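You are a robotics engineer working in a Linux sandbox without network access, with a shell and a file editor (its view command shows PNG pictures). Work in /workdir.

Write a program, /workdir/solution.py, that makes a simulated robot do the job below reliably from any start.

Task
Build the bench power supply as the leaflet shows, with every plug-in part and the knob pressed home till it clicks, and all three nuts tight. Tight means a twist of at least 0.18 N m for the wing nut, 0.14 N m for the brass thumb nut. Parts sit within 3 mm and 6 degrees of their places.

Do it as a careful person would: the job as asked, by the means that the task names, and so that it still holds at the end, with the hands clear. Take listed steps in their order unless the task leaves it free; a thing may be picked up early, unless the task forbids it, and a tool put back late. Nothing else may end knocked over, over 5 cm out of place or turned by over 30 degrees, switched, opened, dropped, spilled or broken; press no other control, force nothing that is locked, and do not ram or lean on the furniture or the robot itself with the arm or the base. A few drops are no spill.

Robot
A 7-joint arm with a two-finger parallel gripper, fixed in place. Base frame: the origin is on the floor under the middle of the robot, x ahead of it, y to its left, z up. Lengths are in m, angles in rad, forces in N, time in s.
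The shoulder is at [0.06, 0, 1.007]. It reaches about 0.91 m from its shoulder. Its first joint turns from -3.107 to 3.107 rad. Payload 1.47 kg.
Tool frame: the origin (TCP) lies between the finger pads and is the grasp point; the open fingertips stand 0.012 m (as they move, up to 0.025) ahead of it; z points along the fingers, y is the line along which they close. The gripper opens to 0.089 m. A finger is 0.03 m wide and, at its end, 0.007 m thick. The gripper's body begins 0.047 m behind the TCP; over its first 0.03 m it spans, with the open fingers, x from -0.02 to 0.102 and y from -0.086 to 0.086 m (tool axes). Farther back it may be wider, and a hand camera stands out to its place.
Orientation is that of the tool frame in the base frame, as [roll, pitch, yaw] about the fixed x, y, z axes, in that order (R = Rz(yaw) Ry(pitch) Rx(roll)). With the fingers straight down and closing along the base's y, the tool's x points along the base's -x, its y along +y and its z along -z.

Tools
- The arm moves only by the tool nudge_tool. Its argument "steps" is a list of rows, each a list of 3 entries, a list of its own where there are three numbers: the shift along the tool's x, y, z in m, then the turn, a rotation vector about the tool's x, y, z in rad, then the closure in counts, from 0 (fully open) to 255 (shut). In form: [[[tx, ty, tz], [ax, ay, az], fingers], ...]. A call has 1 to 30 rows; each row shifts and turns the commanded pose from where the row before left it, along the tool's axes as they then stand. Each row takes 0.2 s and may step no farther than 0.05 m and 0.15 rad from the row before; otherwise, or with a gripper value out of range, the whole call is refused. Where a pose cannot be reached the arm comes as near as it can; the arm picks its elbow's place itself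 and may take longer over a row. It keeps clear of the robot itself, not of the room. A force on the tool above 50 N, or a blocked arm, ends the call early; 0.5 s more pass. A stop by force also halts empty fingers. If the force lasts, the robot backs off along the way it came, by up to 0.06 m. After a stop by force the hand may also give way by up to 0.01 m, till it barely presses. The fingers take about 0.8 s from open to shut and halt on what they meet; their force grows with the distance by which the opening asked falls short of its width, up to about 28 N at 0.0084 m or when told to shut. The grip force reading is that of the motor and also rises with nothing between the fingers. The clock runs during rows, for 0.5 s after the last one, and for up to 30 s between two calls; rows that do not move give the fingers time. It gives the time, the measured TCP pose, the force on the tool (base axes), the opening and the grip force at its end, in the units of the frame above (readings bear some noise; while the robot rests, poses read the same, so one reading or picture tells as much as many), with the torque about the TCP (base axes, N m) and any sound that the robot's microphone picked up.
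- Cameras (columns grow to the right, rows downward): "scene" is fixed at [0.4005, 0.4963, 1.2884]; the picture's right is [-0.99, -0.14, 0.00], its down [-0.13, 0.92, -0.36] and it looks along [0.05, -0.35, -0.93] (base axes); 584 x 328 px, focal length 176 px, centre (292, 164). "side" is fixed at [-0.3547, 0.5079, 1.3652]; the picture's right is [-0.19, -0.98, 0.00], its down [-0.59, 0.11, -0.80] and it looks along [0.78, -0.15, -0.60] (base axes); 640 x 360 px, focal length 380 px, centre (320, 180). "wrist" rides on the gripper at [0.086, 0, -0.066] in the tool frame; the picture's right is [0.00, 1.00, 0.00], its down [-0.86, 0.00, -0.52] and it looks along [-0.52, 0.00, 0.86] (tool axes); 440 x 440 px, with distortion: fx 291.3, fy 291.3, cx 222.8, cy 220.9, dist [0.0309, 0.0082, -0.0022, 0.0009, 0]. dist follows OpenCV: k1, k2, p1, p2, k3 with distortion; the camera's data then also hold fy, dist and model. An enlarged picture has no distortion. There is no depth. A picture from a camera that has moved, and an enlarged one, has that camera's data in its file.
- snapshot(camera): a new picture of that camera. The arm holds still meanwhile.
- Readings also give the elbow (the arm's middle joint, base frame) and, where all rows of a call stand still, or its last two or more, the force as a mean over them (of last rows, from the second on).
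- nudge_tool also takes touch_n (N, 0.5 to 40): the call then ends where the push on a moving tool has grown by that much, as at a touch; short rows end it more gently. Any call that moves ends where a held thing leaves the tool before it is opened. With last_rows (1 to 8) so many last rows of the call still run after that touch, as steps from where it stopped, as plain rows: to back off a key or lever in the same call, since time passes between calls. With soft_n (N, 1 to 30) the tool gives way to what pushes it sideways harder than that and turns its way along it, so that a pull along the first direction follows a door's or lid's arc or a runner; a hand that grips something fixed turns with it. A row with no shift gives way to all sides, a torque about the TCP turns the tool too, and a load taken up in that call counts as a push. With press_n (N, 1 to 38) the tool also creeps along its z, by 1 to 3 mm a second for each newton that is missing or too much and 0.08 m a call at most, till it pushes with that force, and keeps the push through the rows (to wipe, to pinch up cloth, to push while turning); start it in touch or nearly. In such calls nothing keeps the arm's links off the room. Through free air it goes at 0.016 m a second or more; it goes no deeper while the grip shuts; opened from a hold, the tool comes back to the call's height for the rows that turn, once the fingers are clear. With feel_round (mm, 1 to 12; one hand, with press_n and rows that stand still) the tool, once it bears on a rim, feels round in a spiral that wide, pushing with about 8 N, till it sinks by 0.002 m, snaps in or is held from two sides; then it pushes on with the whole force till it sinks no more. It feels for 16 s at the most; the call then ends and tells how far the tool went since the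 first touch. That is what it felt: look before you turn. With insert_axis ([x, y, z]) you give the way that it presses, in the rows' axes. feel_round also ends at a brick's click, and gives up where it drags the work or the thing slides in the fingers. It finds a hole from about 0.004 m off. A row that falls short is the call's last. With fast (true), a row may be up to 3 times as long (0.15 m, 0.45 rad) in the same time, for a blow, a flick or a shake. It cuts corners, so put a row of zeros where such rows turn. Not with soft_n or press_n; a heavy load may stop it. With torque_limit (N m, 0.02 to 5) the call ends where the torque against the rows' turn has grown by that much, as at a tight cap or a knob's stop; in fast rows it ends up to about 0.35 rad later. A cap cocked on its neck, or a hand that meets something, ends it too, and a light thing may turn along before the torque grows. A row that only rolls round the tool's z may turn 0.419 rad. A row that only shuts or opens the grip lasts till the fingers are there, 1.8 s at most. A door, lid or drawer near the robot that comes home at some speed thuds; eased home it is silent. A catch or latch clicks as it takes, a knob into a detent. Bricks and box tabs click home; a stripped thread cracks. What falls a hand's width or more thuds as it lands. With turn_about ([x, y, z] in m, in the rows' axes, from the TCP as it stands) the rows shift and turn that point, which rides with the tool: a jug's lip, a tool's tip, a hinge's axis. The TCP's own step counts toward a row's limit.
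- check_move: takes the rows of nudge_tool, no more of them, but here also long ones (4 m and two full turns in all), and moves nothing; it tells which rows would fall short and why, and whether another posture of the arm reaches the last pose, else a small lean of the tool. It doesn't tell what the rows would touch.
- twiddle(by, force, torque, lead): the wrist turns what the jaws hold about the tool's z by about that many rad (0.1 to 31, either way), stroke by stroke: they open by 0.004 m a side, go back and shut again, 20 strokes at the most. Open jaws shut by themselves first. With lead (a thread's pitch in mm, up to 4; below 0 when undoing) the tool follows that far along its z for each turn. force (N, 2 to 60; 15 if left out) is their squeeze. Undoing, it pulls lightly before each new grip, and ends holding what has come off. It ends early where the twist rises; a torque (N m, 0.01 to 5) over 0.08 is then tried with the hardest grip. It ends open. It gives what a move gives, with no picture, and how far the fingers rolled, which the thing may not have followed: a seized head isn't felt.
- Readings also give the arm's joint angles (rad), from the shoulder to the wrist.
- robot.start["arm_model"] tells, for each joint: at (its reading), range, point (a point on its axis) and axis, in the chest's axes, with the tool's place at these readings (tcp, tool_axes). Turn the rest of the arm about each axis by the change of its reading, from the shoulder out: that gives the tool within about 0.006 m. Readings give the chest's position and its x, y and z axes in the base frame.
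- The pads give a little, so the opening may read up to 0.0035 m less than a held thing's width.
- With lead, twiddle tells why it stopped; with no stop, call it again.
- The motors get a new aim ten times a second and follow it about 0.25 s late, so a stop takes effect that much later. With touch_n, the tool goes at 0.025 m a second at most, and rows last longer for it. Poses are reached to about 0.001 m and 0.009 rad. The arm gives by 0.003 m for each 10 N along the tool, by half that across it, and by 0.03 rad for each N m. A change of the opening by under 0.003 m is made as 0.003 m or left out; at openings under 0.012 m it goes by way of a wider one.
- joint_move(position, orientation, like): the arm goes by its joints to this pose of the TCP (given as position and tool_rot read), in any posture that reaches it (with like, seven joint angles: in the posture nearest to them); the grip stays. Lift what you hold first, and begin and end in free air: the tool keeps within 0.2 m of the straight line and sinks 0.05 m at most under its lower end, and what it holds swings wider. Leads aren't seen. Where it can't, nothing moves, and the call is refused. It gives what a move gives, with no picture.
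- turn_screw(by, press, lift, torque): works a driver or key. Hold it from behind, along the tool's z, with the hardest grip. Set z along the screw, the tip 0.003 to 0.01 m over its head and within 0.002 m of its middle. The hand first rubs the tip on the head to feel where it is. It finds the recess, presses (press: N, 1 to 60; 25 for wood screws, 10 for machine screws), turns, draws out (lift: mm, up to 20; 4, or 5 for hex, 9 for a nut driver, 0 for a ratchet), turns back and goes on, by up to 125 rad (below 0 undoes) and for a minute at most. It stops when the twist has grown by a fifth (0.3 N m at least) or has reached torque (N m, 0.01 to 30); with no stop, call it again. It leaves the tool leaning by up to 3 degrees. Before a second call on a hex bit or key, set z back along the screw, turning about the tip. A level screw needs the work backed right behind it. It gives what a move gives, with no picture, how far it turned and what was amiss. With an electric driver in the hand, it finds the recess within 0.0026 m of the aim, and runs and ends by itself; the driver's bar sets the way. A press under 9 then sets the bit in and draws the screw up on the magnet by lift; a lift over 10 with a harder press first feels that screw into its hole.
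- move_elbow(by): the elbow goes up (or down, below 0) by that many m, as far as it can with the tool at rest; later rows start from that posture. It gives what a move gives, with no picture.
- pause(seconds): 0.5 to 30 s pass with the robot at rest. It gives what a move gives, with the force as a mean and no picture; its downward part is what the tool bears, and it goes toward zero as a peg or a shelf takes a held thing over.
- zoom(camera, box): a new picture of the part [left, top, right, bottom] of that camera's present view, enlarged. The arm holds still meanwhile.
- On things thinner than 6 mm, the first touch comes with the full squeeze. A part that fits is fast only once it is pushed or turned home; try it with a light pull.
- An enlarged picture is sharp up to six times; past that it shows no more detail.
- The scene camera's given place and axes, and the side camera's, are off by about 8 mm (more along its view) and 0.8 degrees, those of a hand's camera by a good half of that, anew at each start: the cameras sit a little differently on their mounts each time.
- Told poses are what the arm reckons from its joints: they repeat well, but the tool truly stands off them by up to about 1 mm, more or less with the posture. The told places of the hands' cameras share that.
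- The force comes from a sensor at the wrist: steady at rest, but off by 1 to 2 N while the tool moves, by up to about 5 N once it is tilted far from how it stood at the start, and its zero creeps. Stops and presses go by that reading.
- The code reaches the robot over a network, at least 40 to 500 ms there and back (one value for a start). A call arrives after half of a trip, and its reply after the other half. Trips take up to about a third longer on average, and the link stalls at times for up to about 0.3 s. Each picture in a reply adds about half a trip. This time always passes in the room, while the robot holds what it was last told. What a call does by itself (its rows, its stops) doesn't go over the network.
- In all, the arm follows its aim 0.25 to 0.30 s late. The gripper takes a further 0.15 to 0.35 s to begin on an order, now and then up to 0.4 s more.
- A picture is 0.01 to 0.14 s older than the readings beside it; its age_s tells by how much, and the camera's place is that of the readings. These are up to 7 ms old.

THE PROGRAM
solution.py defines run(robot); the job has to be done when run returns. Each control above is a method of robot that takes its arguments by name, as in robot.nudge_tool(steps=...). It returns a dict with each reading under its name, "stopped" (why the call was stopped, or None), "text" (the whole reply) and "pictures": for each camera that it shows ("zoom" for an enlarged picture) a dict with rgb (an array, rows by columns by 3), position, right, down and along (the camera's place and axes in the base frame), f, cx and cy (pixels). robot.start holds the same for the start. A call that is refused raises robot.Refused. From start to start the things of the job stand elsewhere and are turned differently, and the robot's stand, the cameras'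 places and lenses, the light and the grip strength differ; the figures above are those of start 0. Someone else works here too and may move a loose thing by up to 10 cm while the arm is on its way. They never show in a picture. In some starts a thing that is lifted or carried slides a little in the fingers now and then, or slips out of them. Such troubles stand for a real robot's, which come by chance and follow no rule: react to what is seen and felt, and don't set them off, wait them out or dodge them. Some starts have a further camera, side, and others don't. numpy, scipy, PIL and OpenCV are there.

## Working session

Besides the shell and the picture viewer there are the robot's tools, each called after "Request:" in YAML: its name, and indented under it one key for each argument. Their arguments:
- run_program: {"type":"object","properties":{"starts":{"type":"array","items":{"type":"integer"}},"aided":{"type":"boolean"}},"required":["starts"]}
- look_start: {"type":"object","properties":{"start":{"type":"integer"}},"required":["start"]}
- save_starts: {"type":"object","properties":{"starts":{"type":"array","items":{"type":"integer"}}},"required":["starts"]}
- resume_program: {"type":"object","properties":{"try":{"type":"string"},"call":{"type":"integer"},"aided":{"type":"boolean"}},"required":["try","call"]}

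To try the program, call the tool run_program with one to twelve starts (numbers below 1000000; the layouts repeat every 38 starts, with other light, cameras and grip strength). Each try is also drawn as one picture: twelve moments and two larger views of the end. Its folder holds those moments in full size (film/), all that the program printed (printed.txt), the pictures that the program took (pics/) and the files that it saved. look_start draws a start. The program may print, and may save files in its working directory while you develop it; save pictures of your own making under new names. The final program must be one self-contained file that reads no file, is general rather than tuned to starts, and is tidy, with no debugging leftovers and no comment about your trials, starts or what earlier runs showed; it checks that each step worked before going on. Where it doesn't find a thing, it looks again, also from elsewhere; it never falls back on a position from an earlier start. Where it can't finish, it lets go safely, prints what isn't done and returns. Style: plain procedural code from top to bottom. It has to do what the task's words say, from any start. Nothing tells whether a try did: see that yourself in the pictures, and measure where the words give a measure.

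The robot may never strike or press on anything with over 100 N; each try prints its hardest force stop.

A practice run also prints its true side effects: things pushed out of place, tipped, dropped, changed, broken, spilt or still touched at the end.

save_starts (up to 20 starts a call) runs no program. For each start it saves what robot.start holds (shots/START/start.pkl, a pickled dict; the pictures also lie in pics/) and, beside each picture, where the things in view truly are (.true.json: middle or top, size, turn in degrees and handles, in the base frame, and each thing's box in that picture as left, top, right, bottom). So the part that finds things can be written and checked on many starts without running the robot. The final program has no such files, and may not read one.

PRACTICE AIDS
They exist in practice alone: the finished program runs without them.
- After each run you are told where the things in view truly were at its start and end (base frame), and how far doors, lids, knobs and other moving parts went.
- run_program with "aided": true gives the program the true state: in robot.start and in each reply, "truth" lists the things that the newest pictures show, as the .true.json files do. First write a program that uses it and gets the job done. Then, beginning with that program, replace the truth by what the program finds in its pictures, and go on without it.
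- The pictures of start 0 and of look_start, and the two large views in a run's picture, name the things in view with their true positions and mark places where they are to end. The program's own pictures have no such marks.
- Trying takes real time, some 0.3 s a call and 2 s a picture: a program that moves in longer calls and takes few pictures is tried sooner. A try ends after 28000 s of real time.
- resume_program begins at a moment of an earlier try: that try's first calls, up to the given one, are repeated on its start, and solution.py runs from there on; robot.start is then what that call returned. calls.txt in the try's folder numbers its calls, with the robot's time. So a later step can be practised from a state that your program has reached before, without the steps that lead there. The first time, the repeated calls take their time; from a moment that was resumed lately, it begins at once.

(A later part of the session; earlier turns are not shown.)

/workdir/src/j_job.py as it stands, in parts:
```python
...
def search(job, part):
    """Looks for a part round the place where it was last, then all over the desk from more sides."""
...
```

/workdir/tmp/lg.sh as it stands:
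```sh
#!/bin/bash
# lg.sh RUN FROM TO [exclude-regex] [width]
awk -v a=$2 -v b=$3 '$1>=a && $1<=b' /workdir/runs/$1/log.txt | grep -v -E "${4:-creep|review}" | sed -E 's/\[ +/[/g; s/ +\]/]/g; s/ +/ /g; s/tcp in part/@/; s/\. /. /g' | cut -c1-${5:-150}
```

Request:
run_program:
  starts: [0,1,2,3,4,5,6,7,8,9,10,11]

```text
start 0: the simulator could not run this start; take another

start 1: the simulator could not run this start; take another

start 2: the program ran to its end; ended at 2084 s after 1099 calls; force stops 0; side effects: none; picture: runs/025_start2/film.png
truly, at the start (base frame, m): red rubber pad middle [0.197, 0.721, 0.762], turned -45.0 degrees; copper ring transformer middle [0.134, 0.657, 0.765], turned -45.0 degrees; steel clamp disc middle [0.07, 0.593, 0.764], turned -45.0 degrees; white spacer middle [0.472, 0.093, 0.768], turned 8.0 degrees; white spacer middle [0.622, 0.076, 0.757], turned -119.0 degrees; black meter panel middle [0.289, 0.332, 0.77], turned -45.0 degrees; wing nut middle [0.237, 0.563, 0.757], turned 141.0 degrees; orange plug-in relay middle [0.573, 0.148, 0.761], turned -138.0 degrees; white plug-in relay middle [0.632, 0.267, 0.761], turned 34.0 degrees; purple plug-in relay middle [0.609, 0.368, 0.761], turned 53.0 degrees; red blade fuse middle [0.283, 0.598, 0.756], turned -98.0 degrees; yellow blade fuse middle [0.199, 0.591, 0.756], turned -121.0 degrees; finned rectifier middle [0.301, 0.65, 0.765], turned 80.0 degrees; green regulator card middle [0.625, 0.18, 0.782], turned -45.0 degrees; green terminal block middle [0.663, 0.149, 0.757], turned -35.0 degrees; blue can capacitor middle [0.414, 0.161, 0.763], turned 21.0 degrees
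truly, at the end (base frame, m): red rubber pad middle [0.369, 0.549, 0.764], turned -46.0 degrees; copper ring transformer middle [0.369, 0.549, 0.78], turned -58.0 degrees; steel clamp disc middle [0.369, 0.549, 0.797], turned -43.0 degrees; white spacer middle [0.414, 0.35, 0.78], turned 4.0 degrees; white spacer middle [0.308, 0.456, 0.78], turned -144.0 degrees; black meter panel middle [0.29, 0.332, 0.77], turned -45.0 degrees; wing nut middle [0.237, 0.565, 0.757], turned 148.0 degrees; orange plug-in relay middle [0.393, 0.453, 0.786], turned -45.0 degrees; white plug-in relay middle [0.42, 0.426, 0.786], turned -45.0 degrees; purple plug-in relay middle [0.447, 0.399, 0.786], turned -45.0 degrees; red blade fuse middle [0.316, 0.511, 0.779], turned 135.0 degrees; yellow blade fuse middle [0.348, 0.479, 0.779], turned 135.0 degrees; finned rectifier middle [0.422, 0.507, 0.783], turned 135.0 degrees; green regulator card middle [0.517, 0.398, 0.795], turned -45.0 degrees; green terminal block middle [0.466, 0.344, 0.78], turned -45.0 degrees; blue can capacitor middle [0.488, 0.44, 0.784], turned -49.0 degrees
wing nut: there is no room to take hold of it
wing nut: there is no room to take hold of it
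wing nut: there is no room to take hold of it
wing nut: there is no room to take hold of it
Skipped: the wing nut could not be fitted
regulator card: the regulator card is not where it was seen
regulator card: the regulator card is not where it was seen
white relay: no way to the pose: it found no way there; nothing moved
purple relay: the purple relay met something 10 mm above the plate
purple relay: the purple relay does not go into its place
purple relay: the purple relay does not go into its place
Not done: wing nut, meter panel, thumb nut, thumb nut, knob

start 3: the simulator could not run this start; take another

start 4: the simulator could not run this start; take another

start 5: the program ran to its end; ended at 2504 s after 1113 calls; force stops 0; side effects: none; picture: runs/025_start5/film.png
truly, at the start (base frame, m): red rubber pad middle [0.233, 0.685, 0.762], turned -45.0 degrees; copper ring transformer middle [0.124, 0.669, 0.764], turned -87.0 degrees; steel clamp disc middle [0.105, 0.558, 0.764], turned -45.0 degrees; white spacer middle [0.428, 0.156, 0.768], turned 106.0 degrees; white spacer middle [0.614, 0.107, 0.768], turned 32.0 degrees; black meter panel middle [0.325, 0.296, 0.77], turned -45.0 degrees; wing nut middle [0.32, 0.567, 0.757], turned 82.0 degrees; orange plug-in relay middle [0.717, 0.102, 0.756], turned -36.0 degrees; white plug-in relay middle [0.56, 0.157, 0.761], turned 8.0 degrees; purple plug-in relay middle [0.498, 0.039, 0.757], turned -130.0 degrees; red blade fuse middle [0.283, 0.582, 0.756], turned 48.0 degrees; yellow blade fuse middle [0.192, 0.541, 0.756], turned 78.0 degrees; finned rectifier middle [0.333, 0.644, 0.765], turned 49.0 degrees; green regulator card middle [0.66, 0.144,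 0.782], turned -45.0 degrees; green terminal block middle [0.494, 0.144, 0.757], turned 49.0 degrees; blue can capacitor middle [0.597, 0.244, 0.764], turned -116.0 degrees
truly, at the end (base frame, m): red rubber pad middle [0.404, 0.514, 0.764], turned -42.0 degrees; copper ring transformer middle [0.404, 0.513, 0.78], turned -96.0 degrees; steel clamp disc middle [0.404, 0.513, 0.797], turned -46.0 degrees; white spacer middle [0.448, 0.314, 0.78], turned 102.0 degrees; white spacer middle [0.343, 0.42, 0.78], turned 31.0 degrees; black meter panel middle [0.395, 0.368, 0.807], turned -45.0 degrees; wing nut middle [0.405, 0.513, 0.808], turned 23.0 degrees; orange plug-in relay middle [0.428, 0.417, 0.786], turned -45.0 degrees; white plug-in relay middle [0.455, 0.39, 0.786], turned -45.0 degrees; purple plug-in relay middle [0.482, 0.363, 0.786], turned -45.0 degrees; red blade fuse middle [0.351, 0.475, 0.779], turned -45.0 degrees; yellow blade fuse middle [0.383, 0.443, 0.779], turned -45.0 degrees; finned rectifier middle [0.457, 0.471, 0.783], turned 135.0 degrees; green regulator card middle [0.552, 0.362, 0.794], turned -45.0 degrees; green terminal block middle [0.501, 0.308, 0.78], turned -45.0 degrees; blue can capacitor middle [0.492, 0.435, 0.784], turned -34.0 degrees
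regulator card: the regulator card is not where it was seen
regulator card: the regulator card is not where it was seen
orange relay: the fingers closed to 0 mm instead of 28 mm
yellow fuse: the yellow fuse is not where it was seen
yellow fuse: the yellow fuse is not where it was seen
Not done: thumb nut, knob

start 6: the simulator could not run this start; take another

start 7: the program ran to its end; ended at 1992 s after 961 calls; force stops 0; side effects: none; picture: runs/025_start7/film.png
truly, at the start (base frame, m): red rubber pad middle [0.549, 0.27, 0.762], turned -90.0 degrees; copper ring transformer middle [0.454, 0.31, 0.765], turned -131.0 degrees; steel clamp disc middle [0.369, 0.27, 0.764], turned -90.0 degrees; white spacer middle [0.514, -0.26, 0.768], turned 46.0 degrees; white spacer middle [0.406, -0.479, 0.757], turned -177.0 degrees; black meter panel middle [0.339, -0.07, 0.77], turned -90.0 degrees; wing nut middle [0.369, 0.219, 0.757], turned 36.0 degrees; orange plug-in relay middle [0.488, -0.504, 0.75], turned -79.0 degrees; white plug-in relay middle [0.358, -0.385, 0.761], turned -176.0 degrees; purple plug-in relay middle [0.315, -0.278, 0.761], turned -54.0 degrees; red blade fuse middle [0.43, 0.178, 0.756], turned -111.0 degrees; yellow blade fuse middle [0.353, 0.125, 0.756], turned 121.0 degrees; finned rectifier middle [0.545, 0.156, 0.765], turned -18.0 degrees; green regulator card middle [0.469, -0.415, 0.782], turned -90.0 degrees; green terminal block middle [0.576, -0.482, 0.752], turned -90.0 degrees; blue can capacitor middle [0.37, -0.276, 0.764], turned 154.0 degrees
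truly, at the end (base frame, m): red rubber pad middle [0.549, 0.027, 0.764], turned -88.0 degrees; copper ring transformer middle [0.549, 0.027, 0.78], turned -123.0 degrees; steel clamp disc middle [0.549, 0.027, 0.797], turned -86.0 degrees; white spacer middle [0.515, -0.26, 0.768], turned 46.0 degrees; white spacer middle [0.406, -0.479, 0.757], turned -177.0 degrees; black meter panel middle [0.34, -0.07, 0.77], turned -90.0 degrees; wing nut middle [0.549, 0.027, 0.808], turned -23.0 degrees; orange plug-in relay middle [0.498, -0.058, 0.786], turned -90.0 degrees; white plug-in relay middle [0.361, -0.345, 0.772], turned -98.0 degrees; purple plug-in relay middle [0.316, -0.278, 0.761], turned -51.0 degrees; red blade fuse middle [0.431, 0.178, 0.756], turned -111.0 degrees; yellow blade fuse middle [0.353, 0.125, 0.756], turned 121.0 degrees; finned rectifier middle [0.556, -0.04, 0.783], turned -90.0 degrees; green regulator card middle [0.469, -0.381, 0.758], turned 90.0 degrees; green terminal block middle [0.472, -0.186, 0.78], turned -90.0 degrees; blue can capacitor middle [0.556, -0.09, 0.784], turned -136.0 degrees
capacitor: the capacitor is not where it was seen
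regulator card: the regulator card is not where it was seen
regulator card: no way to the pose: it found no way there; nothing moved
regulator card: no way to the pose: it found no way there; nothing moved
regulator card: the regulator card is not where it was seen
Skipped: the regulator card could not be fitted
orange relay: the orange relay met something 11 mm above the plate
white relay: the white relay does not go into its place
white relay: the white relay slipped out of the fingers
white relay: the white relay does not go into its place
white relay: the white relay does not go into its place
Skipped: the white relay could not be fitted
Not done: regulator card, white relay, purple relay, yellow fuse, red fuse, spacer, spacer, meter panel, thumb nut, thumb nut, knob

start 8: the program did not end by itself; ended at 46 s after 46 calls; force stops 0; side effects: none; picture: runs/025_start8/film.png
truly, at the start (base frame, m): red rubber pad middle [0.339, 0.65, 0.762], turned -45.0 degrees; copper ring transformer middle [0.275, 0.586, 0.765], turned -45.0 degrees; steel clamp disc middle [0.211, 0.523, 0.764], turned -45.0 degrees; white spacer middle [0.583, 0.18, 0.768], turned -124.0 degrees; white spacer middle [0.594, 0.082, 0.768], turned 175.0 degrees; black meter panel middle [0.431, 0.261, 0.77], turned -45.0 degrees; wing nut middle [0.332, 0.336, 0.758], turned -39.0 degrees; orange plug-in relay middle [0.711, -0.01, 0.761], turned -163.0 degrees; white plug-in relay middle [0.73, 0.2, 0.761], turned -70.0 degrees; purple plug-in relay middle [0.724, 0.272, 0.774], turned -45.0 degrees; red blade fuse middle [0.408, 0.626, 0.756], turned -45.0 degrees; yellow blade fuse middle [0.289, 0.519, 0.756], turned -48.0 degrees; finned rectifier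 middle [0.438, 0.577, 0.765], turned 33.0 degrees; green regulator card middle [0.767, 0.109, 0.782], turned -45.0 degrees; green terminal block middle [0.786, 0.026, 0.746], turned -133.0 degrees; blue can capacitor middle [0.671, 0.218, 0.772], turned -45.0 degrees
truly, at the end (base frame, m): red rubber pad middle [0.339, 0.65, 0.762], turned -45.0 degrees; copper ring transformer middle [0.275, 0.586, 0.765], turned -45.0 degrees; steel clamp disc middle [0.211, 0.523, 0.764], turned -45.0 degrees; white spacer middle [0.583, 0.18, 0.768], turned -124.0 degrees; white spacer middle [0.594, 0.082, 0.768], turned 175.0 degrees; black meter panel middle [0.431, 0.261, 0.77], turned -45.0 degrees; wing nut middle [0.332, 0.336, 0.758], turned -39.0 degrees; orange plug-in relay middle [0.711, -0.01, 0.761], turned -163.0 degrees; white plug-in relay middle [0.73, 0.2, 0.761], turned -70.0 degrees; purple plug-in relay middle [0.724, 0.272, 0.774], turned -45.0 degrees; red blade fuse middle [0.408, 0.626, 0.756], turned -45.0 degrees; yellow blade fuse middle [0.289, 0.519, 0.756], turned -48.0 degrees; finned rectifier middle [0.438, 0.577, 0.765], turned 33.0 degrees; green regulator card middle [0.767, 0.109, 0.782], turned -45.0 degrees; green terminal block middle [0.786, 0.026, 0.746], turned -133.0 degrees; blue can capacitor middle [0.671, 0.218, 0.772], turned -45.0 degrees

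start 9: the program did not end by itself; ended at 60 s after 48 calls; force stops 0; side effects: none; picture: runs/025_start9/film.png
truly, at the start (base frame, m): red rubber pad middle [0.268, 0.721, 0.762], turned -45.0 degrees; copper ring transformer middle [0.187, 0.667, 0.765], turned -117.0 degrees; steel clamp disc middle [0.141, 0.593, 0.764], turned -45.0 degrees; white spacer middle [0.461, 0.127, 0.746], turned -43.0 degrees; white spacer middle [0.614, 0.165, 0.768], turned -67.0 degrees; black meter panel middle [0.36, 0.332, 0.77], turned -45.0 degrees; wing nut middle [0.292, 0.468, 0.758], turned -86.0 degrees; orange plug-in relay middle [0.702, 0.125, 0.761], turned -35.0 degrees; white plug-in relay middle [0.75, 0.131, 0.755], turned -52.0 degrees; purple plug-in relay middle [0.623, 0.364, 0.761], turned 10.0 degrees; red blade fuse middle [0.172, 0.552, 0.756], turned 99.0 degrees; yellow blade fuse middle [0.354, 0.649, 0.756], turned 66.0 degrees; finned rectifier middle [0.382, 0.611, 0.765], turned 30.0 degrees; green regulator card middle [0.696, 0.18, 0.782], turned -45.0 degrees; green terminal block middle [0.672, 0.207, 0.757], turned 28.0 degrees; blue can capacitor middle [0.508, 0.242, 0.763], turned 40.0 degrees
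truly, at the end (base frame, m): red rubber pad middle [0.268, 0.721, 0.762], turned -45.0 degrees; copper ring transformer middle [0.187, 0.667, 0.765], turned -117.0 degrees; steel clamp disc middle [0.141, 0.593, 0.764], turned -45.0 degrees; white spacer middle [0.461, 0.127, 0.746], turned -43.0 degrees; white spacer middle [0.614, 0.165, 0.768], turned -67.0 degrees; black meter panel middle [0.36, 0.332, 0.77], turned -45.0 degrees; wing nut middle [0.292, 0.468, 0.758], turned -86.0 degrees; orange plug-in relay middle [0.702, 0.125, 0.761], turned -35.0 degrees; white plug-in relay middle [0.75, 0.131, 0.755], turned -52.0 degrees; purple plug-in relay middle [0.623, 0.364, 0.761], turned 10.0 degrees; red blade fuse middle [0.172, 0.552, 0.756], turned 99.0 degrees; yellow blade fuse middle [0.354, 0.649, 0.756], turned 66.0 degrees; finned rectifier middle [0.382, 0.611, 0.765], turned 30.0 degrees; green regulator card middle [0.696, 0.18, 0.782], turned -45.0 degrees; green terminal block middle [0.672, 0.207, 0.757], turned 28.0 degrees; blue can capacitor middle [0.508, 0.242, 0.763], turned 40.0 degrees

start 10: the simulator could not run this start; take another

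start 11: the program ran to its end; ended at 2404 s after 1057 calls; force stops 0; side effects: none; picture: runs/025_start11/film.png
truly, at the start (base frame, m): red rubber pad middle [0.162, 0.685, 0.762], turned -45.0 degrees; copper ring transformer middle [0.08, 0.661, 0.765], turned -129.0 degrees; steel clamp disc middle [0.035, 0.558, 0.764], turned -45.0 degrees; white spacer middle [0.442, 0.175, 0.768], turned -118.0 degrees; white spacer middle [0.472, 0.058, 0.768], turned -118.0 degrees; black meter panel middle [0.254, 0.296, 0.77], turned -45.0 degrees; wing nut middle [0.113, 0.513, 0.757], turned -132.0 degrees; orange plug-in relay middle [0.508, 0.193, 0.761], turned 111.0 degrees; white plug-in relay middle [0.662, 0.158, 0.761], turned -32.0 degrees; purple plug-in relay middle [0.48, -0.018, 0.755], turned -128.0 degrees; red blade fuse middle [0.089, 0.458, 0.756], turned 49.0 degrees; yellow blade fuse middle [0.163, 0.486, 0.758], turned -46.0 degrees; finned rectifier middle [0.262, 0.604, 0.765], turned 66.0 degrees; green regulator card middle [0.59, 0.144, 0.782], turned -45.0 degrees; green terminal block middle [0.527, 0.114, 0.757], turned 28.0 degrees; blue can capacitor middle [0.402, 0.213, 0.764], turned 156.0 degrees
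truly, at the end (base frame, m): red rubber pad middle [0.334, 0.513, 0.764], turned -43.0 degrees; copper ring transformer middle [0.334, 0.513, 0.78], turned -138.0 degrees; steel clamp disc middle [0.334, 0.513, 0.797], turned -37.0 degrees; white spacer middle [0.378, 0.314, 0.78], turned -116.0 degrees; white spacer middle [0.272, 0.42, 0.78], turned -112.0 degrees; black meter panel middle [0.326, 0.367, 0.807], turned -45.0 degrees; wing nut middle [0.334, 0.513, 0.808], turned -130.0 degrees; orange plug-in relay middle [0.358, 0.417, 0.786], turned -45.0 degrees; white plug-in relay middle [0.385, 0.389, 0.786], turned -45.0 degrees; purple plug-in relay middle [0.412, 0.363, 0.786], turned -45.0 degrees; red blade fuse middle [0.282, 0.477, 0.783], turned 135.0 degrees; yellow blade fuse middle [0.313, 0.442, 0.779], turned -45.0 degrees; finned rectifier middle [0.386, 0.471, 0.783], turned 135.0 degrees; green regulator card middle [0.481, 0.362, 0.795], turned -45.0 degrees; green terminal block middle [0.43, 0.308, 0.78], turned -45.0 degrees; blue can capacitor middle [0.422, 0.435, 0.784], turned 173.0 degrees
transformer: the transformer is not where it was seen
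capacitor: the capacitor is not where it was seen
regulator card: the regulator card is not where it was seen
regulator card: the regulator card is not where it was seen
Not done: thumb nut, knob
```

```bash
cd /workdir; ls runs | grep 025; for s in 8 9; do tail -3 runs/025_start$s/log.txt | cut -c1-200; cat runs/025_start$s/printed.txt | tail -5; done; ls runs/025_start0 runs/025_start1 2>/dev/null | head; for s in 2 5 7 11; do echo == $s; grep "CHECKPOINT" runs/025_start$s/log.txt | grep -v setback | awk '{printf "%s:%s %s/%s/%s  ", $1,$3,$(NF-4),$(NF-2),$NF} END {print ""}'; done
```

```text
025_start0
025_start1
025_start10
025_start11
025_start2
025_start3
025_start4
025_start5
025_start6
025_start7
025_start8
025_start9
   4 board [np.float64(-0.37), np.float64(0.72)]
  16 calibrate [0.78 0.79 0.82 0.8  0.85 0.81] [ 1.52 -0.35  0.23] [-0.49  0.48 -0.36] [430.18 261.34 751.07] [  0.   -0.  -45.1] [0.38 0.35 0.71 0.43 0.16 0.39]
  46 plate [-0.27  0.28  0.34] [0.   0.05 0.06] 0.79
   6 board [np.float64(-0.31), np.float64(0.72)]
  18 calibrate [0.82 0.86 0.9  0.86 0.9  0.86] [-1.81  0.37  4.08] [ 0.1  -0.23 -0.14] [358.53 331.94 751.4 ] [ -0.     0.   -45.11] [0.19 0.31 0.34 0.25 0.06 0.1 ]
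runs/025_start0:
calls_full.txt
log.txt
pics
printed.txt
s001_survey.jpg
s002_survey.jpg
s003_survey.jpg
s004_survey.jpg
s005_survey.jpg
== 2
48:survey 49/99/757  73:rubber 90/103/805  99:transformer 136/109/859  125:clamp 180/113/907  204:capacitor 378/213/1195  254:capacitor 462/222/1303  325:rectifier 594/239/1452  398:terminal 716/254/1588  513:regulator 887/298/1837  590:orange 1054/308/2257  703:white 1273/329/2640  927:purple 1734/374/3619  985:yellow 1848/377/3812  1043:red 1977/381/4039  1070:spacer 2020/384/4095  1098:spacer 2082/386/4224  1099:end 2084/386/4226  
== 5
48:survey 68/105/787  74:rubber 123/111/844  100:transformer 212/137/954  127:clamp 265/141/1019  239:wing 528/156/1418  288:capacitor 635/166/1526  336:capacitor 735/173/1628  385:rectifier 834/178/1729  458:terminal 989/196/1927  573:regulator 1199/232/2245  648:orange 1365/246/2455  700:white 1494/257/2656  767:purple 1665/269/2961  875:yellow 1918/315/3303  954:red 2085/320/3578  980:spacer 2133/322/3641  1009:spacer 2186/325/3696  1035:meter 2231/327/3749  1112:thumb 2501/330/4416  1113:end 2504/330/4417  
== 7
49:survey 62/110/777  74:rubber 140/114/837  100:transformer 196/121/900  127:clamp 247/126/966  218:wing 454/138/1298  270:capacitor 569/144/1440  360:capacitor 751/174/1637  409:rectifier 848/181/1737  463:terminal 947/187/1871  695:orange 1396/254/2552  961:end 1992/308/3667  
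== 11
48:survey 66/96/759  73:rubber 152/101/823  113:transformer 243/117/921  139:clamp 291/120/979  235:wing 546/132/1376  300:capacitor 689/153/1523  350:capacitor 792/160/1628  402:rectifier 903/169/1750  456:terminal 1012/175/1904  571:regulator 1222/202/2226  623:orange 1350/211/2413  711:white 1565/234/2762  769:purple 1706/250/2983  823:yellow 1831/257/3174  891:red 1977/261/3430  917:spacer 2026/263/3484  943:spacer 2075/265/3552  979:meter 2135/269/3632  1056:thumb 2401/271/4202  1057:end 2404/272/4204  
```

```bash
dmesg 2>/dev/null | grep -i -E "killed process|out of memory" | tail -12 | cut -c1-220; free -m; cd /workdir; for s in 0 1 3 4 6 10; do echo "$s: $(tail -1 runs/025_start$s/log.txt | cut -c1-90)"; done; grep CHECKPOINT runs/02[0-3]_*/log.txt | grep -v setback | awk '{print $1,$2,$4,$(NF-4),$(NF-2),$NF}' | tail -12
```

```text
               total        used        free      shared  buff/cache   available
Mem:            3984         365        3632          13         214        3619
Swap:              0           0           0
0:   46   survey regulator card c0.34 e0.70  [345.05 130.07  30.96] up [0. 0. 1.]
1:   47   survey purple relay c0.81 e0.80  [200.89  53.35  10.44] up [1. 0. 0.]
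3:   46   survey capacitor c0.66 e0.78  [430.47 106.91   1.2 ] up [0. 1. 0.]
4:   50   survey purple relay c0.77 e0.74  [212.21 249.66  10.61] up [ 1. -0. -0.]
6:   46   survey capacitor c0.78 e0.74  [392.31   2.78  12.6 ] up [0. 1. 0.]
10:   48   survey spacer c0.87 e0.86  [170.77 158.37  17.56] up [0. 0. 1.]
runs/021_start1/log.txt: 325 capacitor capacitor 480 11
runs/021_start1/log.txt: 381 capacitor capacitor 557 15
runs/021_start1/log.txt: 437 rectifier rectifier 635 20
runs/021_start1/log.txt: 496 terminal block 712 23
runs/021_start1/log.txt: 533 regulator card 774 25
runs/023_start1/log.txt: 534 regulator card 768 7
runs/023_start1/log.txt: 659 orange relay 981 37
runs/023_start1/log.txt: 790 white relay 1215 54
runs/023_start1/log.txt: 851 purple relay 1325 62
runs/023_start1/log.txt:1005 CHECKPOINT fuse fuse 1617 79
runs/023_start1/log.txt:1519 CHECKPOINT fuse fuse 2563 159
runs/023_start1/log.txt:1660 CHECKPOINT clock end 2787 222
```

```bash
cd /workdir && tmp/lg.sh 025_start5 1036 1113 'review|creep|turn' 420; tmp/lg.sh 025_start11 1000 1057 'review|creep|turn|move' 420; grep -h "twists" runs/025_start{5,7,11}/log.txt | cut -c1-250
```

```text
1041 close thumb nut c0.24 e0.83 [419.38 191.56 -4.46] up [-0. -0. 1.] [-0.36 -0.49 -0.01] [-0. 0. -0.27]
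1041 move thumb nut mount 0.03 0 0 w 19.8 drop 0.0 [26.8 26.8] @ [-0. -0. 27.2] to [-75.27 100.08 58.66]
1046 grip 19.8 18.700000000000003 27.7 [-1.4, 0.4, 1.0] short -0.88 False
1047 ref thumb nut c0.00 e0.80 [419.28 191.92 -4.52] up [-0. 0. 1.] [-0.02 0.17 -0.02] [-0. -0. 0.]
1053 held thumb nut c0.00 e0.94 [-75.34 99.68 77.42] up [-0. 0. 1.] [0.03 -0.07 0.03] [0. 0. -0.]
1054 local [0.47 0.02 0.05] [0. -0.01 0.] 514 692
1058 in 0 1.58 drop 0.0 [0.22 -0.16]
1064 local [0.19 -0.09 -0.27] [-0. -0. 0.05] 531 696
1067 TWIDDLE 2354.5 3913 [-75.37 100.62 78.52] ['grip_force: 0.1', 'fingers rolled: 20.42', 'strokes: 7']
1068 TWIDDLE 2427.7 4186 [-75.65 100.2 78.32] ['grip_force: 0.1', 'fingers rolled: 14.015', 'strokes: 7']
1110 twists [0. 0. 0. 0.11 0.16 0.22 0.19 0.02 0.02 0.03 0.11 0.26 0.18 -0.07 0.31 0.17 -0. 0.15 0.1 0.12 0.11 0.06 0.29 0.15 -0.07 0.27 0.08 0.19 0.19 0.02 0.3 0.14 -0.04
1112 seat thumb nut c0.03 e0.87 [-75.31 100.02 59.41] up [0. -0. 1.] [-0.04 -0.06 0.14] [0.04 -0.03 -1.78]
1112 rise 0.24
1112 CHECKPOINT thumb nut clock 2501 cpu 330 real 4416
1113 CHECKPOINT end clock 2504 cpu 330 real 4417
1001 in 0 0.94 drop 0.0 [0.08 -0.51]
1007 local [0.12 -0.13 0.18] [0. -0.01 0.09] 709 788
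1010 TWIDDLE 2254.7 3808 [-75.74 99.81 80.59] ['grip_force: 0.0', 'fingers rolled: 20.071', 'strokes: 7']
1011 TWIDDLE 2326.2 3968 [-74.82 99.32 78.79] ['grip_force: 0.0', 'fingers rolled: 15.917', 'strokes: 7']
1054 twists [0. 0. 0. 0.11 0.27 0.09 0.1 0.23 0.04 0.26 0.15 -0.02 0.24 -0.06 0.12 0.17 0.01 0.27 0.08 -0.12 0.24 0.08 0.18 0.19 0.01 0.22 0.1 -0.05 0.25 0.09 0.23 0.18 0.03
1056 seat thumb nut c0.36 e0.88 [-75.53 99.74 60.59] up [0. -0. 1.] [0.03 -0.11 -0.04] [0.09 -0.05 1.27]
1056 rise 0.86
1056 CHECKPOINT thumb nut clock 2401 cpu 271 real 4202
1057 CHECKPOINT end clock 2404 cpu 272 real 4204
 237   twists [0.   0.   0.   0.11 0.1  0.19 0.17 0.28 0.3  0.41] [ 0.01  0.    0.    0.01  0.    0.   -0.01] 0.299
1110   twists [ 0.    0.    0.    0.11  0.16  0.22  0.19  0.02  0.02  0.03  0.11  0.26  0.18 -0.07  0.31  0.17 -0.    0.15  0.1   0.12  0.11  0.06  0.29  0.15 -0.07  0.27  0.08  0.19  0.19  0.02  0.3   0.14 -0.04
 216   twists [0.   0.   0.   0.11 0.13 0.15 0.21 0.25 0.3  0.39] [ 0.    0.    0.   -0.01 -0.01  0.01 -0.01] 0.303
 233   twists [0.   0.   0.   0.11 0.13 0.13 0.21 0.2  0.26 0.36 0.4 ] [-0.01 -0.01 -0.01 -0.01  0.   -0.01 -0.01 -0.01] 0.359
1054   twists [ 0.    0.    0.    0.11  0.27  0.09  0.1   0.23  0.04  0.26  0.15 -0.02  0.24 -0.06  0.12  0.17  0.01  0.27  0.08 -0.12  0.24  0.08  0.18  0.19  0.01  0.22  0.1  -0.05  0.25  0.09  0.23  0.18  0.03
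```

```bash
cd /workdir && tmp/lg.sh 025_start5 1069 1090 'review|creep' 130 | sed 's/turn//' ; grep "^106[78] " -A1 runs/025_start5/calls_full.txt | sed -E 's/joint angles.*chest axes: \[\[[^a-z]*//' | cut -c1-500
```

```text
1070  2.4 [-75.16 100.13 78.42] aim [0. 0. 0.] [-1.1, 0.7, 0.8] [-0.07, -0.16, -0.15] 0.0187 ['stopped in row 4: the torque gr
1071  2.4 [-75.16 100.13 78.32] aim [0. 0. 0.1] [-0.8, 0.8, 0.4] [0.01, -0.22, 0.14] 0.0187 []
1072  2.4 [-75.23 100.06 78.32] aim [0.07 0.07 0.1] [-0.9, 0.5, 0.6] [-0.09, -0.21, 0.2] 0.0187 []
1073  2.4 [-75.3 100.13 78.32] aim [0.14 0. 0.1] [-1.4, 0.5, 1.0] [-0.09, -0.25, 0.17] 0.0187 []
1076  2.4 [-75.58 100.27 81.42] aim [0.42 -0.14 -0.53] [1.2, 1.3, 0.8] [-0.1, -0.32, -0.03] 0.0184 []
1077  2.4 [-75.58 100.27 81.42] aim [0.42 -0.14 -0.53] [2.0, 0.5, 0.6] [-0.05, -0.2, -0.01] 0.0184 []
1078  2.4 [-75.58 100.27 81.32] aim [0.42 -0.14 -0.43] [1.8, -0.2, 0.4] [-0.02, -0.27, -0.01] 0.0184 []
1079  2.4 [-75.51 100.06 81.32] aim [0.35 0.07 -0.43] [1.9, 0.6, 0.8] [-0.03, -0.21, 0.0] 0.018 []
1080  7.9 [-76.14 99.28 81.32] aim [0. 0. 0.] [-1.2, 0.0, 1.3] [-0.03, -0.26, -0.15] 0.0177 ['stopped in row 3: the torque gre
1081  7.9 [-76.22 99.49 81.32] aim [0.07 -0.21 -0.] [-1.3, 0.2, 1.1] [0.02, -0.21, 0.23] 0.018 []
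1082  7.9 [-76.36 99.63 81.22] aim [0.21 -0.35 0.1] [-1.8, 2.0, 0.8] [-0.05, -0.11, 0.16] 0.0187 []
1083  7.9 [-75.37 99.92 80.92] aim [-0.78 -0.64 0.4] [-2.3, 2.8, 0.5] [-0.14, -0.1, -0.09] 0.0187 []
1084  7.9 [-74.02 99.14 81.02] aim [-2.12 0.14 0.3] [-2.2, -3.0, 2.1] [-0.04, -0.28, 0.28] 0.018 []
1085  7.9 [-75.15 99.85 80.92] aim [-0.99 -0.57 0.4] [-3.5, 1.2, 0.8] [-0.01, -0.18, 0.14] 0.019 []
1086  7.9 [-75.01 99.56 80.82] aim [-1.13 -0.28 0.5] [-3.9, 0.8, 0.5] [-0.06, -0.14, -0.03] 0.0184 []
1087  7.9 [-75.23 100.06 81.02] aim [-0.92 -0.78 0.3] [-4.0, 1.9, -0.1] [-0.17, -0.17, 0.13] 0.0187 []
1088  7.9 [-75.15 99.85 81.02] aim [-0.99 -0.57 0.3] [-4.4, 2.3, 0.3] [0.05, -0.12, 0.07] 0.019 []
1089  7.9 [-75.15 100.41 81.02] aim [-0.99 -1.13 0.3] [-4.0, 2.3, 0.8] [-0.05, -0.27, 0.1] 0.0177 []
1090  7.9 [-74.59 101.12 81.22] aim [-1.56 -1.84 0.1] [-1.1, 2.4, 0.6] [0.08, -0.15, 0.09] 0.019 []
1067 twiddle {'by': 31, 'force': 28, 'torque': 0.2, 'lead': 0.2} 
    clock: 2354.5 | position: [0.3433, 0.4211, 0.8293] | tool_rot: [3.138, -0.003, -2.379] | ft_force: [-1.5, 0.9, 0.4] | mean force: [-1.4, 0.91, 0.38] | wrist_torque: [-0.11, -0.23, -0.02] | finger_gap: 0.0279 | grip_force: 0.1 | fingers rolled: 20.42 | strokes: 7
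1068 twiddle {'by': 31, 'force': 28, 'torque': 0.2, 'lead': 0.2} 
    clock: 2427.7 | position: [0.3428, 0.421, 0.8291] | tool_rot: [3.141, 0.003, 0.373] | ft_force: [-1.3, 0.8, 0.7] | mean force: [-1.67, 1.05, 0.65] | wrist_torque: [-0.09, -0.19, -0.02] | finger_gap: 0.0275 | grip_force: 0.1 | fingers rolled: 14.015 | strokes: 7
```

```bash
cd /workdir && tmp/lg.sh 025_start11 823 891 'review' 165 | grep -v "creep.*None"; for s in 2 5 7 11; do grep -E "(close|search|seat) regulator|REFUSED" runs/025_start$s/log.txt | sed -E 's/\[ +/[/g; s/ +/ /g' | cut -c1-140| head -14; echo; done
```

```text
 823 CHECKPOINT yellow fuse clock 1831 cpu 257 real 3174
 823 move red fuse hold 0.26 51h 37l w 29 drop 0.0 [36. 36.] @ [0. 22.6 25.31] to [-200. 90. 8.]
 829 close red fuse c0.97 e0.88 [-232.65 -3.04 5.09] up [0. 1. 0.] [-0.5 -0.62 -0.01] [-0. 0. 0.27]
 829 move red fuse hold 0.25 51h 37l w 29 drop 0.0 [36. 36.] @ [0. 22.6 25.31] to [-200. 90. 8.]
 834 grip 29 28.7 27.9 [0.1, 1.6, 0.4] short -0.59 False
 835 ref red fuse c0.00 e0.90 [-232.23 -2.56 5.24] up [-0. 1. 0.] [0. 0.2 0.] [-0.03 0. 0.02]
 841 SLID red fuse c0.00 e0.92 [-199.36 92.8 33.94] up [0. 0.02 1.] [-1.99 -0.21 1.87] [-0. 0.94 0.]
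 842 local [-0.81 -0.98 0.62] [0.01 0.01 0.02] 357 374
 846 creep -2.5 [0.54 0.14 7.86] [0.15 -0.07 -0.16] [-0.3, 0.7, 0.2] stopped in row 4: the for
 847 creep -2.5 [0.61 -0.08 7.76] [0.44 0.01 -0.26] [-0.3, 0.2, 0.6] stopped in row 4: the for
 848 press 9 {'feel_round': 2.0} [-200.7 90.68 8.37] aim [0. 0. 0.] [0.7, 0.8, 0.7] [-0.03, -0.05, -0.07] 0.0287 ['the tool went since the first touch: [-0.0001, 0.0
 849 ease [-200.83 90.68 8.27] aim [0.14 0. 0.] [0.2, -0.1, 2.5] [-0.01, -0.07, -0.08] 0.0287 []
 849 in 0 -1.04 drop 0.0 [-0.52 0.49]
 851 move red fuse mount 0.02 1 0 w 10.2 drop 0.0 [17.2 17.2] @ [0. 0. 35.91] to [-108.55 143.85 20.23]
 857 close red fuse c0.77 e0.86 [-200.29 89.55 16.12] up [-0. -0.03 1.] [0.56 -0.92 0.12] [-0. 0. 0.59]
 857 move red fuse mount 0.01 1 0 w 10.2 drop 0.0 [17.2 17.2] @ [0. 0. 35.91] to [-108.55 143.85 20.23]
 862 grip 10.2 10.4 27.9 [-0.4, 0.3, -0.2] short -0.33 False
 863 ref red fuse c0.00 e0.86 [-200.43 89.65 16.19] up [-0. -0.03 1.] [0.36 -0.37 0.33] [0. 0. -0.01]
 868 held red fuse c0.00 e0.95 [-108.07 143.87 54.27] up [-0. 0. 1.] [0.08 0.23 0.08] [-0. 0. 0.]
 869 local [0.7 0.84 0.15] [-0. -0. 0.01] 355 403
 873 creep -2.5 [-0.34 0.51 7.93] [-0.06 0.04 -0.06] [-0.5, 0.3, 0.9] stopped in row 5: the for
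 874 creep -2.5 [-0.34 0.51 7.43] [-0.06 0.04 -0.06] [-0.8, -0.3, 2.5] stopped in row 5: the for
 875 press 9 {'feel_round': 2.0} [-108.68 143.95 23.61] aim [0.55 0.97 0.] [4.1, 2.7, 10.3] [-0.04, -0.16, -0.31] 0.0104 ['the tool went since the first touch: [-0.0
 876 ease [-108.69 143.69 23.61] aim [0.34 1.18 0.02] [5.4, 6.2, 2.9] [0.07, -0.19, -0.51] 0.0104 []
 876 in 0 3.23 drop 0.0 [-0.34 -1.18]
 877 press 23 {} [-108.94 143.76 23.01] aim [0.6 1.11 -0.17] [2.7, -1.1, 24.4] [-0.21, -0.05, -0.44] 0.0104 []
 878 ease [-108.97 143.48 23.01] aim [0.67 1.18 -0.17] [5.3, 6.8, 0.1] [0.06, -0.14, -0.5] 0.0104 []
 884 local [0.28 -0.07 0.19] [-0. -0. 0.06] 246 291
 886 creep -3 [0.32 -0.23 5.21] [-0.32 -0.11 -0.07] [-1.4, 0.1, 0.0] stopped in row 5: the for
 887 press 26 {} [-108.94 140.91 62.9] aim [0.94 1.78 -0.27] [-7.8, -10.6, 27.8] [-0.23, -0.11, -0.04] 0.0 []
 888 ease [-109.01 141.12 63.3] aim [0.98 1.65 -0.23] [-3.5, -1.3, 2.0] [-0.14, 0.0, -0.02] 0.0 []
 889 press 36 {} [-108.94 141.33 62.8] aim [0.94 1.35 -0.19] [-9.3, -14.5, 40.4] [-0.3, -0.14, -0.04] 0.0 []
 890 ease [-109.01 141.54 63.4] aim [0.97 1.25 -0.16] [-3.3, -1.1, 2.1] [-0.17, 0.01, -0.05] 0.0 []
 890 pushed -2.99 0
 891 CHECKPOINT red fuse clock 1977 cpu 261 real 3430
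 891 move spacer mount 0.01 0 0 w 14 drop 0.0 [21. 21.] @ [0. 0. 29.92] to [-75.57 99.84 12.23]
 404 close regulator card NONE
 414 search regulator card c0.40 e0.76 [345.22 130.1 30.88] up [-0. -0. 1.]
 414 search regulator card c0.40 e0.76 [345.22 130.1 30.88] up [-0. -0. 1.]
 418 close regulator card NONE
 428 search regulator card NONE
 428 search regulator card NONE
 458 search regulator card NONE
 458 search regulator card NONE
 488 search regulator card c0.34 e0.75 [345.45 130.01 30.72] up [-0. 0. 1.]
 488 search regulator card c0.34 e0.75 [345.45 130. 30.73] up [-0. 0. 1.]
 492 close regulator card c0.17 e0.76 [345.16 130.47 31.08] up [-0. 0. 1.] [-0.29 0.46 -0.02] [-0. -0. -0.13]
 614 REFUSED [0.61 1.12 -0.01 0.6 -0.37 1.95 2.49] [0.284, 0.492, 0.164, 1.752, -0.089, 0.902, -0.726]
 616 REFUSED [0.61 1.12 -0.01 0.6 -0.37 1.95 2.49] [0.536, 0.768, -0.065, 1.058, -0.133, 1.571, 0.81]
 618 REFUSED [0.61 1.12 -0.01 0.6 -0.37 1.95 2.49] [0.583, 0.951, -0.061, 0.761, -0.236, 1.819, 1.628]

 464 close regulator card NONE
 474 search regulator card c0.37 e0.73 [344.94 130.06 30.91] up [-0. 0. 1.]
 474 search regulator card c0.37 e0.73 [344.94 130.06 30.91] up [-0. 0. 1.]
 478 close regulator card NONE
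 488 search regulator card NONE
 488 search regulator card NONE
 518 search regulator card NONE
 518 search regulator card NONE
 548 search regulator card c0.33 e0.76 [344.98 130.42 31.33] up [-0. 0. 1.]
 548 search regulator card c0.32 e0.76 [344.98 130.44 31.32] up [-0. 0. 1.]
 552 close regulator card c0.19 e0.78 [344.75 130.42 31.11] up [-0. 0. 1.] [-0.23 0. 0.01] [0. -0. 0.08]

 469 close regulator card NONE
 479 search regulator card NONE
 479 search regulator card NONE
 509 search regulator card NONE
 509 search regulator card NONE
 520 REFUSED [-0.93 -1.08 -0.01 2.76 0.63 1.23 -1.02] [0.866, -0.054, 0.063, 1.862, -0.436, 1.377, 0.976]
 522 REFUSED [-0.93 -1.08 -0.01 2.76 0.63 1.23 -1.02] [-0.019, -0.567, 0.023, 2.295, 0.094, 1.316, -0.019]
 524 REFUSED [-0.93 -1.08 -0.01 2.76 0.63 1.23 -1.02] [-0.449, -0.829, -0.012, 2.508, 0.349, 1.283, -0.504]
 534 search regulator card NONE
 534 search regulator card NONE
 545 REFUSED [-0.93 -1.08 -0.01 2.76 0.63 1.23 -1.02] [0.859, -0.056, 0.066, 1.868, -0.431, 1.374, 0.976]
 547 REFUSED [-0.93 -1.08 -0.01 2.76 0.63 1.23 -1.02] [-0.028, -0.571, 0.024, 2.299, 0.098, 1.316, -0.019]
 549 REFUSED [-0.93 -1.08 -0.01 2.76 0.63 1.23 -1.02] [-0.45, -0.827, -0.012, 2.506, 0.347, 1.288, -0.501]
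 559 search regulator card NONE

 462 close regulator card NONE
 472 search regulator card c0.41 e0.76 [344.76 130.41 30.59] up [0. -0. 1.]
 472 search regulator card c0.41 e0.76 [344.76 130.41 30.59] up [0. -0. 1.]
 476 close regulator card NONE
 486 search regulator card NONE
 486 search regulator card NONE
 516 search regulator card NONE
 516 search regulator card NONE
 546 search regulator card c0.34 e0.77 [344.81 130.62 31.37] up [-0. 0. 1.]
 546 search regulator card c0.34 e0.77 [344.81 130.62 31.37] up [-0. 0. 1.]
 550 close regulator card c0.28 e0.83 [344.65 130.16 31.11] up [0. 0. 1.] [-0.17 -0.46 0.01] [0. -0. 0.04]
```

```bash
cd /workdir && cat > tmp/ins.py <<'E'
import sys,re,glob
# ins.py RUNPREFIX [part filter]: one line per insertion attempt
def nums(s): return [float(x) for x in re.findall(r'-?\d+\.?\d*(?:e-?\d+)?',s)]
rows=[]
for f in sorted(glob.glob(f'/workdir/runs/{sys.argv[1]}*/log.txt')):
    st=f.split('start')[1].split('/')[0]; cur=None
    for l in open(f):
        w=l.split()
        if len(w)<2: continue
        if w[1]=='move':
            m=re.search(r'move (.*) (mount|hold|turn|shift) \S+ (\S+) (\S+) w (\S+) drop (\S+)',l); name,purpose,lean,wd,drop=m[1],m[2],m[4],m[5],m[6]
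        elif w[1] in('held','SLID'): held=w[1][0]; ev=''
        elif w[1]=='local': loc=nums(l[l.index('['):])[:2]; ev=''
        elif w[1]=='creep' and 'stopped' in l and 'ev' in dir():
            v=nums(l[l.index('creep')+5:]); ev+=' T%.1f(%.1f,%.1f)'%(v[0]+v[3],v[1],v[2])
        elif w[1]=='press':
            v=nums(l[l.index('}')+1:]); ev+=' P%s z%.1f tz%.2f%s'%(w[2],v[2],v[11],' SNAP' if 'snap' in l else '')
            if w[2]!='9' and rows: rows[-1][1]+=ev[ev.rindex(' P'):]
        elif w[1]=='in':
            rows.append([name,'%s/%s %s %s w%s d%s L%s %s loc(%.1f,%.1f)%s =>%s'%(st,w[0],name[:6],purpose[0],wd,drop[0],lean,held,*loc,ev,w[3])])
for n,r in sorted(rows,key=lambda r:r[0].split()[-1]):
    if len(sys.argv)<3 or re.search(sys.argv[2],r) or re.search(sys.argv[2],n): print(r)
E
python tmp/ins.py 025 'fuse|relay|termi'
```

```text
11/425 termin h w31 d0 L37l h loc(-0.4,-0.1) T-0.2(-0.0,0.4) =>-0.24
11/452 termin m w13 d0 L0 h loc(0.6,0.5) T6.5(-0.0,0.4) T6.6(0.1,0.6) P9 z21.4 tz-0.02 =>1.2 P23 z20.0 tz0.01 SNAP
2/370 termin h w31 d2 L37l h loc(0.5,-0.2) =>2.25
2/394 termin m w13 d0 L0 h loc(-0.5,0.2) T2.3(-0.1,0.2) =>2.33 P23 z20.0 tz0.00 SNAP
5/430 termin h w31 d0 L30l h loc(-0.4,0.3) T0.0(0.7,-0.2) =>0.04
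5/454 termin m w13 d0 L0 h loc(0.6,0.6) T1.4(0.0,0.4) =>1.37 P23 z20.2 tz0.01 SNAP
7/435 termin h w31 d0 L30l h loc(0.8,-0.3) T6.3(0.1,0.5) T6.2(0.5,0.5) P9 z7.4 tz-0.05 =>0.4
7/459 termin m w13 d0 L0 h loc(-1.1,-0.4) T2.2(0.1,0.8) =>2.24 P23 z19.9 tz0.01 SNAP
11/792 yellow h w29 d0 L45l h loc(-1.1,-1.2) T-0.1(-0.7,0.3) =>-0.09
11/819 yellow m w10.2 d0 L0 h loc(0.7,0.9) T5.5(-0.3,0.3) T5.2(-0.4,0.4) P9 z22.4 tz-0.15 =>2.16 P23 z19.7 tz-0.03 SNAP
11/849 red fu h w29 d0 L37l S loc(-0.8,-1.0) T5.4(0.5,0.1) T5.3(0.6,-0.1) P9 z8.4 tz-0.07 =>-1.04
11/876 red fu m w10.2 d0 L0 h loc(0.7,0.8) T5.4(-0.3,0.5) T4.9(-0.3,0.5) P9 z23.6 tz-0.31 =>3.23 P23 z23.0 tz-0.44 P26 z62.9 tz-0.04 P36 z62.8 tz-0.04
2/954 yellow h w29 d0 L37l h loc(0.8,-1.3) T6.1(0.5,0.6) T6.2(0.0,0.9) P9 z7.4 tz-0.09 =>-0.34
2/981 yellow m w10.2 d0 L0 h loc(-0.6,0.7) T7.7(-0.8,-0.2) T6.9(-0.7,-0.0) P9 z22.5 tz-0.04 =>3.82 P23 z19.3 tz0.15 SNAP
2/1012 red fu h w29 d2 L37l h loc(0.9,-0.7) T6.1(0.2,-0.0) P9 z7.6 tz-0.05 =>1.0
2/1039 red fu m w10.2 d0 L0 h loc(-0.7,0.4) T7.9(-0.6,0.1) T6.6(-0.7,0.1) P9 z22.3 tz-0.16 =>3.73 P23 z19.5 tz-0.03 SNAP
5/844 yellow h w29 d0 L37l h loc(-0.1,-1.2) T0.3(0.2,0.2) =>0.34
5/871 yellow m w10.2 d0 L0 h loc(-0.1,0.6) T6.4(0.2,0.4) T5.9(0.2,0.4) P9 z22.4 tz-0.07 =>3.47 P23 z19.6 tz-0.04 SNAP
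5/923 red fu h w29 d0 L37l h loc(-0.2,-0.9) T5.7(0.3,-0.1) T5.7(0.2,-0.0) P9 z7.7 tz0.09 =>-0.4
5/950 red fu m w10.2 d0 L0 h loc(0.4,0.6) T6.4(-0.3,0.3) T5.9(-0.2,0.4) P9 z22.9 tz-0.10 =>3.54 P23 z19.9 tz-0.16 SNAP
11/619 orange m w28 d0 L0 h loc(-0.0,0.5) T6.9(-0.6,0.2) T5.7(-0.7,0.3) P9 z22.4 tz0.07 =>2.45 P23 z19.6 tz-0.03 SNAP
11/694 white  m w28 d0 L0 h loc(0.3,0.3) T5.9(-0.6,-0.1) T5.5(-0.6,-0.0) P9 z24.8 tz0.12 =>5.17
11/707 white  m w28 d0 L0 h loc(0.2,0.1) T6.9(-0.2,0.3) T5.6(-0.2,0.3) P9 z23.6 tz0.01 =>3.4 P23 z20.3 tz-0.03 SNAP
11/765 purple m w28 d0 L0 h loc(-0.2,0.4) T6.9(-0.1,-0.0) T5.6(-0.1,0.1) P9 z23.3 tz0.09 =>2.91 P23 z19.8 tz-0.03 SNAP
2/560 orange m w28 d0 L0 h loc(0.3,0.3) T8.6(0.5,-0.1) P9 z24.5 tz0.00 =>6.3
2/573 orange m w28 d0 L0 h loc(0.1,0.3) T7.9(0.8,0.1) T7.1(0.8,-0.0) P9 z23.0 tz0.06 =>4.21
2/586 orange m w28 d0 L0 h loc(-0.0,0.3) T8.0(0.5,-0.2) T6.9(0.8,-0.2) P9 z22.8 tz-0.04 =>3.99 P23 z20.0 tz-0.04 SNAP
2/664 white  m w28 d0 L0 h loc(0.3,0.0) T7.1(0.2,0.2) T6.3(0.2,0.2) P9 z24.2 tz0.10 =>6.19
2/677 white  m w28 d0 L0 h loc(0.2,0.2) T6.7(-0.2,0.3) T6.2(-0.2,0.3) P9 z24.9 tz-0.01 =>5.95
2/690 white  m w28 d0 L0 h loc(0.0,0.4) T8.3(0.1,-0.2) T6.8(0.3,0.0) P9 z22.8 tz0.04 =>3.88 P23 z22.4 tz0.02 P26 z77.0 tz0.02 SNAP
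2/787 purple m w28 d0 L0 h loc(-0.1,0.2) T7.6(0.4,-0.4) T6.8(0.0,-0.2) P9 z22.9 tz0.15 =>4.14
2/800 purple m w28 d0 L0 h loc(-0.1,-0.1) T8.3(0.6,0.1) T7.1(0.5,0.2) P9 z23.9 tz0.08 =>5.11
2/813 purple m w28 d0 L0 h loc(0.1,-0.3) T8.2(0.3,0.1) T7.0(0.2,-0.0) P9 z23.8 tz0.10 =>5.1
2/848 purple m w28 d0 L0 h loc(-0.1,-0.0) T8.7(0.7,-0.5) P9 z26.3 tz0.05 =>7.95
2/861 purple m w28 d0 L0 h loc(-0.0,-0.1) T8.4(0.1,-0.1) T6.9(0.1,-0.1) P9 z25.2 tz0.00 =>6.52
2/874 purple m w28 d0 L0 h loc(-0.2,0.0) T8.3(0.4,-0.2) T7.2(0.6,-0.4) P9 z23.4 tz-0.01 =>4.71
2/910 purple m w28 d0 L0 h loc(-0.2,-0.1) T8.3(0.4,0.2) T6.9(0.3,0.0) P9 z24.6 tz0.07 =>5.97
2/923 purple m w28 d0 L0 h loc(0.1,0.2) T7.5(0.1,-0.3) T6.8(0.2,-0.1) P9 z22.8 tz0.17 =>3.91 P23 z19.6 tz0.02 SNAP
5/644 orange m w28 d0 L0 h loc(-0.2,-0.1) T7.3(0.6,0.1) T6.1(0.5,0.1) P9 z23.1 tz-0.06 =>3.57 P23 z19.8 tz0.05 SNAP
5/696 white  m w28 d0 L0 h loc(-0.1,0.2) T5.9(0.3,0.4) T5.8(0.3,0.4) P9 z23.0 tz0.10 =>3.42 P23 z19.6 tz0.01 SNAP
5/750 purple m w28 d0 L0 h loc(0.3,0.1) T6.6(-0.4,0.6) T6.3(-0.4,0.6) P9 z24.9 tz0.11 =>6.21
5/763 purple m w28 d0 L0 h loc(0.1,0.6) T6.7(-0.3,0.3) T6.2(-0.3,0.3) P9 z23.2 tz-0.01 =>3.63 P23 z20.5 tz-0.03 SNAP
7/667 orange m w28 d0 L0 h loc(-0.1,-0.0) T8.5(-0.1,0.4) P9 z23.0 tz-0.07 =>4.24
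7/679 orange m w28 d0 L0 h loc(0.1,0.1) T8.2(-0.7,-0.3) T6.9(-0.7,-0.2) P9 z25.4 tz-0.04 =>6.93
7/691 orange m w28 d0 L0 h loc(-0.0,0.1) T7.4(-0.8,-0.1) T6.5(-0.8,-0.2) P9 z22.6 tz-0.09 =>3.96 P23 z19.4 tz-0.10 SNAP
7/744 white  m w28 d0 L0 h loc(0.1,0.0) T8.3(-0.4,0.1) T7.3(-0.3,0.1) P9 z22.9 tz-0.11 =>4.39
7/757 white  m w28 d0 L0 h loc(0.1,0.1) T8.2(-0.2,-0.2) T7.3(-0.2,-0.1) P9 z25.4 tz-0.03 =>6.8
7/770 white  m w28 d0 L0 h loc(0.4,0.1) T8.4(0.4,1.1) T8.6(0.4,0.4) P9 z23.1 tz0.01 =>4.44
7/830 white  m w28 d0 L0 h loc(-0.0,0.2) T8.5(-0.6,-0.5) T7.5(-0.8,-0.2) P9 z24.7 tz0.06 =>6.96
7/843 white  m w28 d0 L0 h loc(0.2,0.1) T8.3(-0.6,-0.3) T7.1(-0.7,-0.3) P9 z25.7 tz-0.02 =>7.06
7/855 white  m w28 d0 L0 h loc(-0.2,0.2) T8.9(-0.5,-0.2) P9 z23.9 tz-0.07 =>5.35
7/923 white  m w28 d0 L0 h loc(-0.1,0.2) T8.5(1.0,-0.0) T7.1(0.7,0.1) P9 z24.3 tz-0.02 =>6.78
7/936 white  m w28 d0 L0 h loc(0.0,0.4) T8.3(0.4,-0.4) T7.0(0.5,-0.1) P9 z25.1 tz-0.03 =>7.07
7/949 white  m w28 d0 L0 h loc(-0.3,0.3) T8.4(0.0,-0.9) T7.0(0.8,-0.4) P9 z23.9 tz0.00 =>6.23
```

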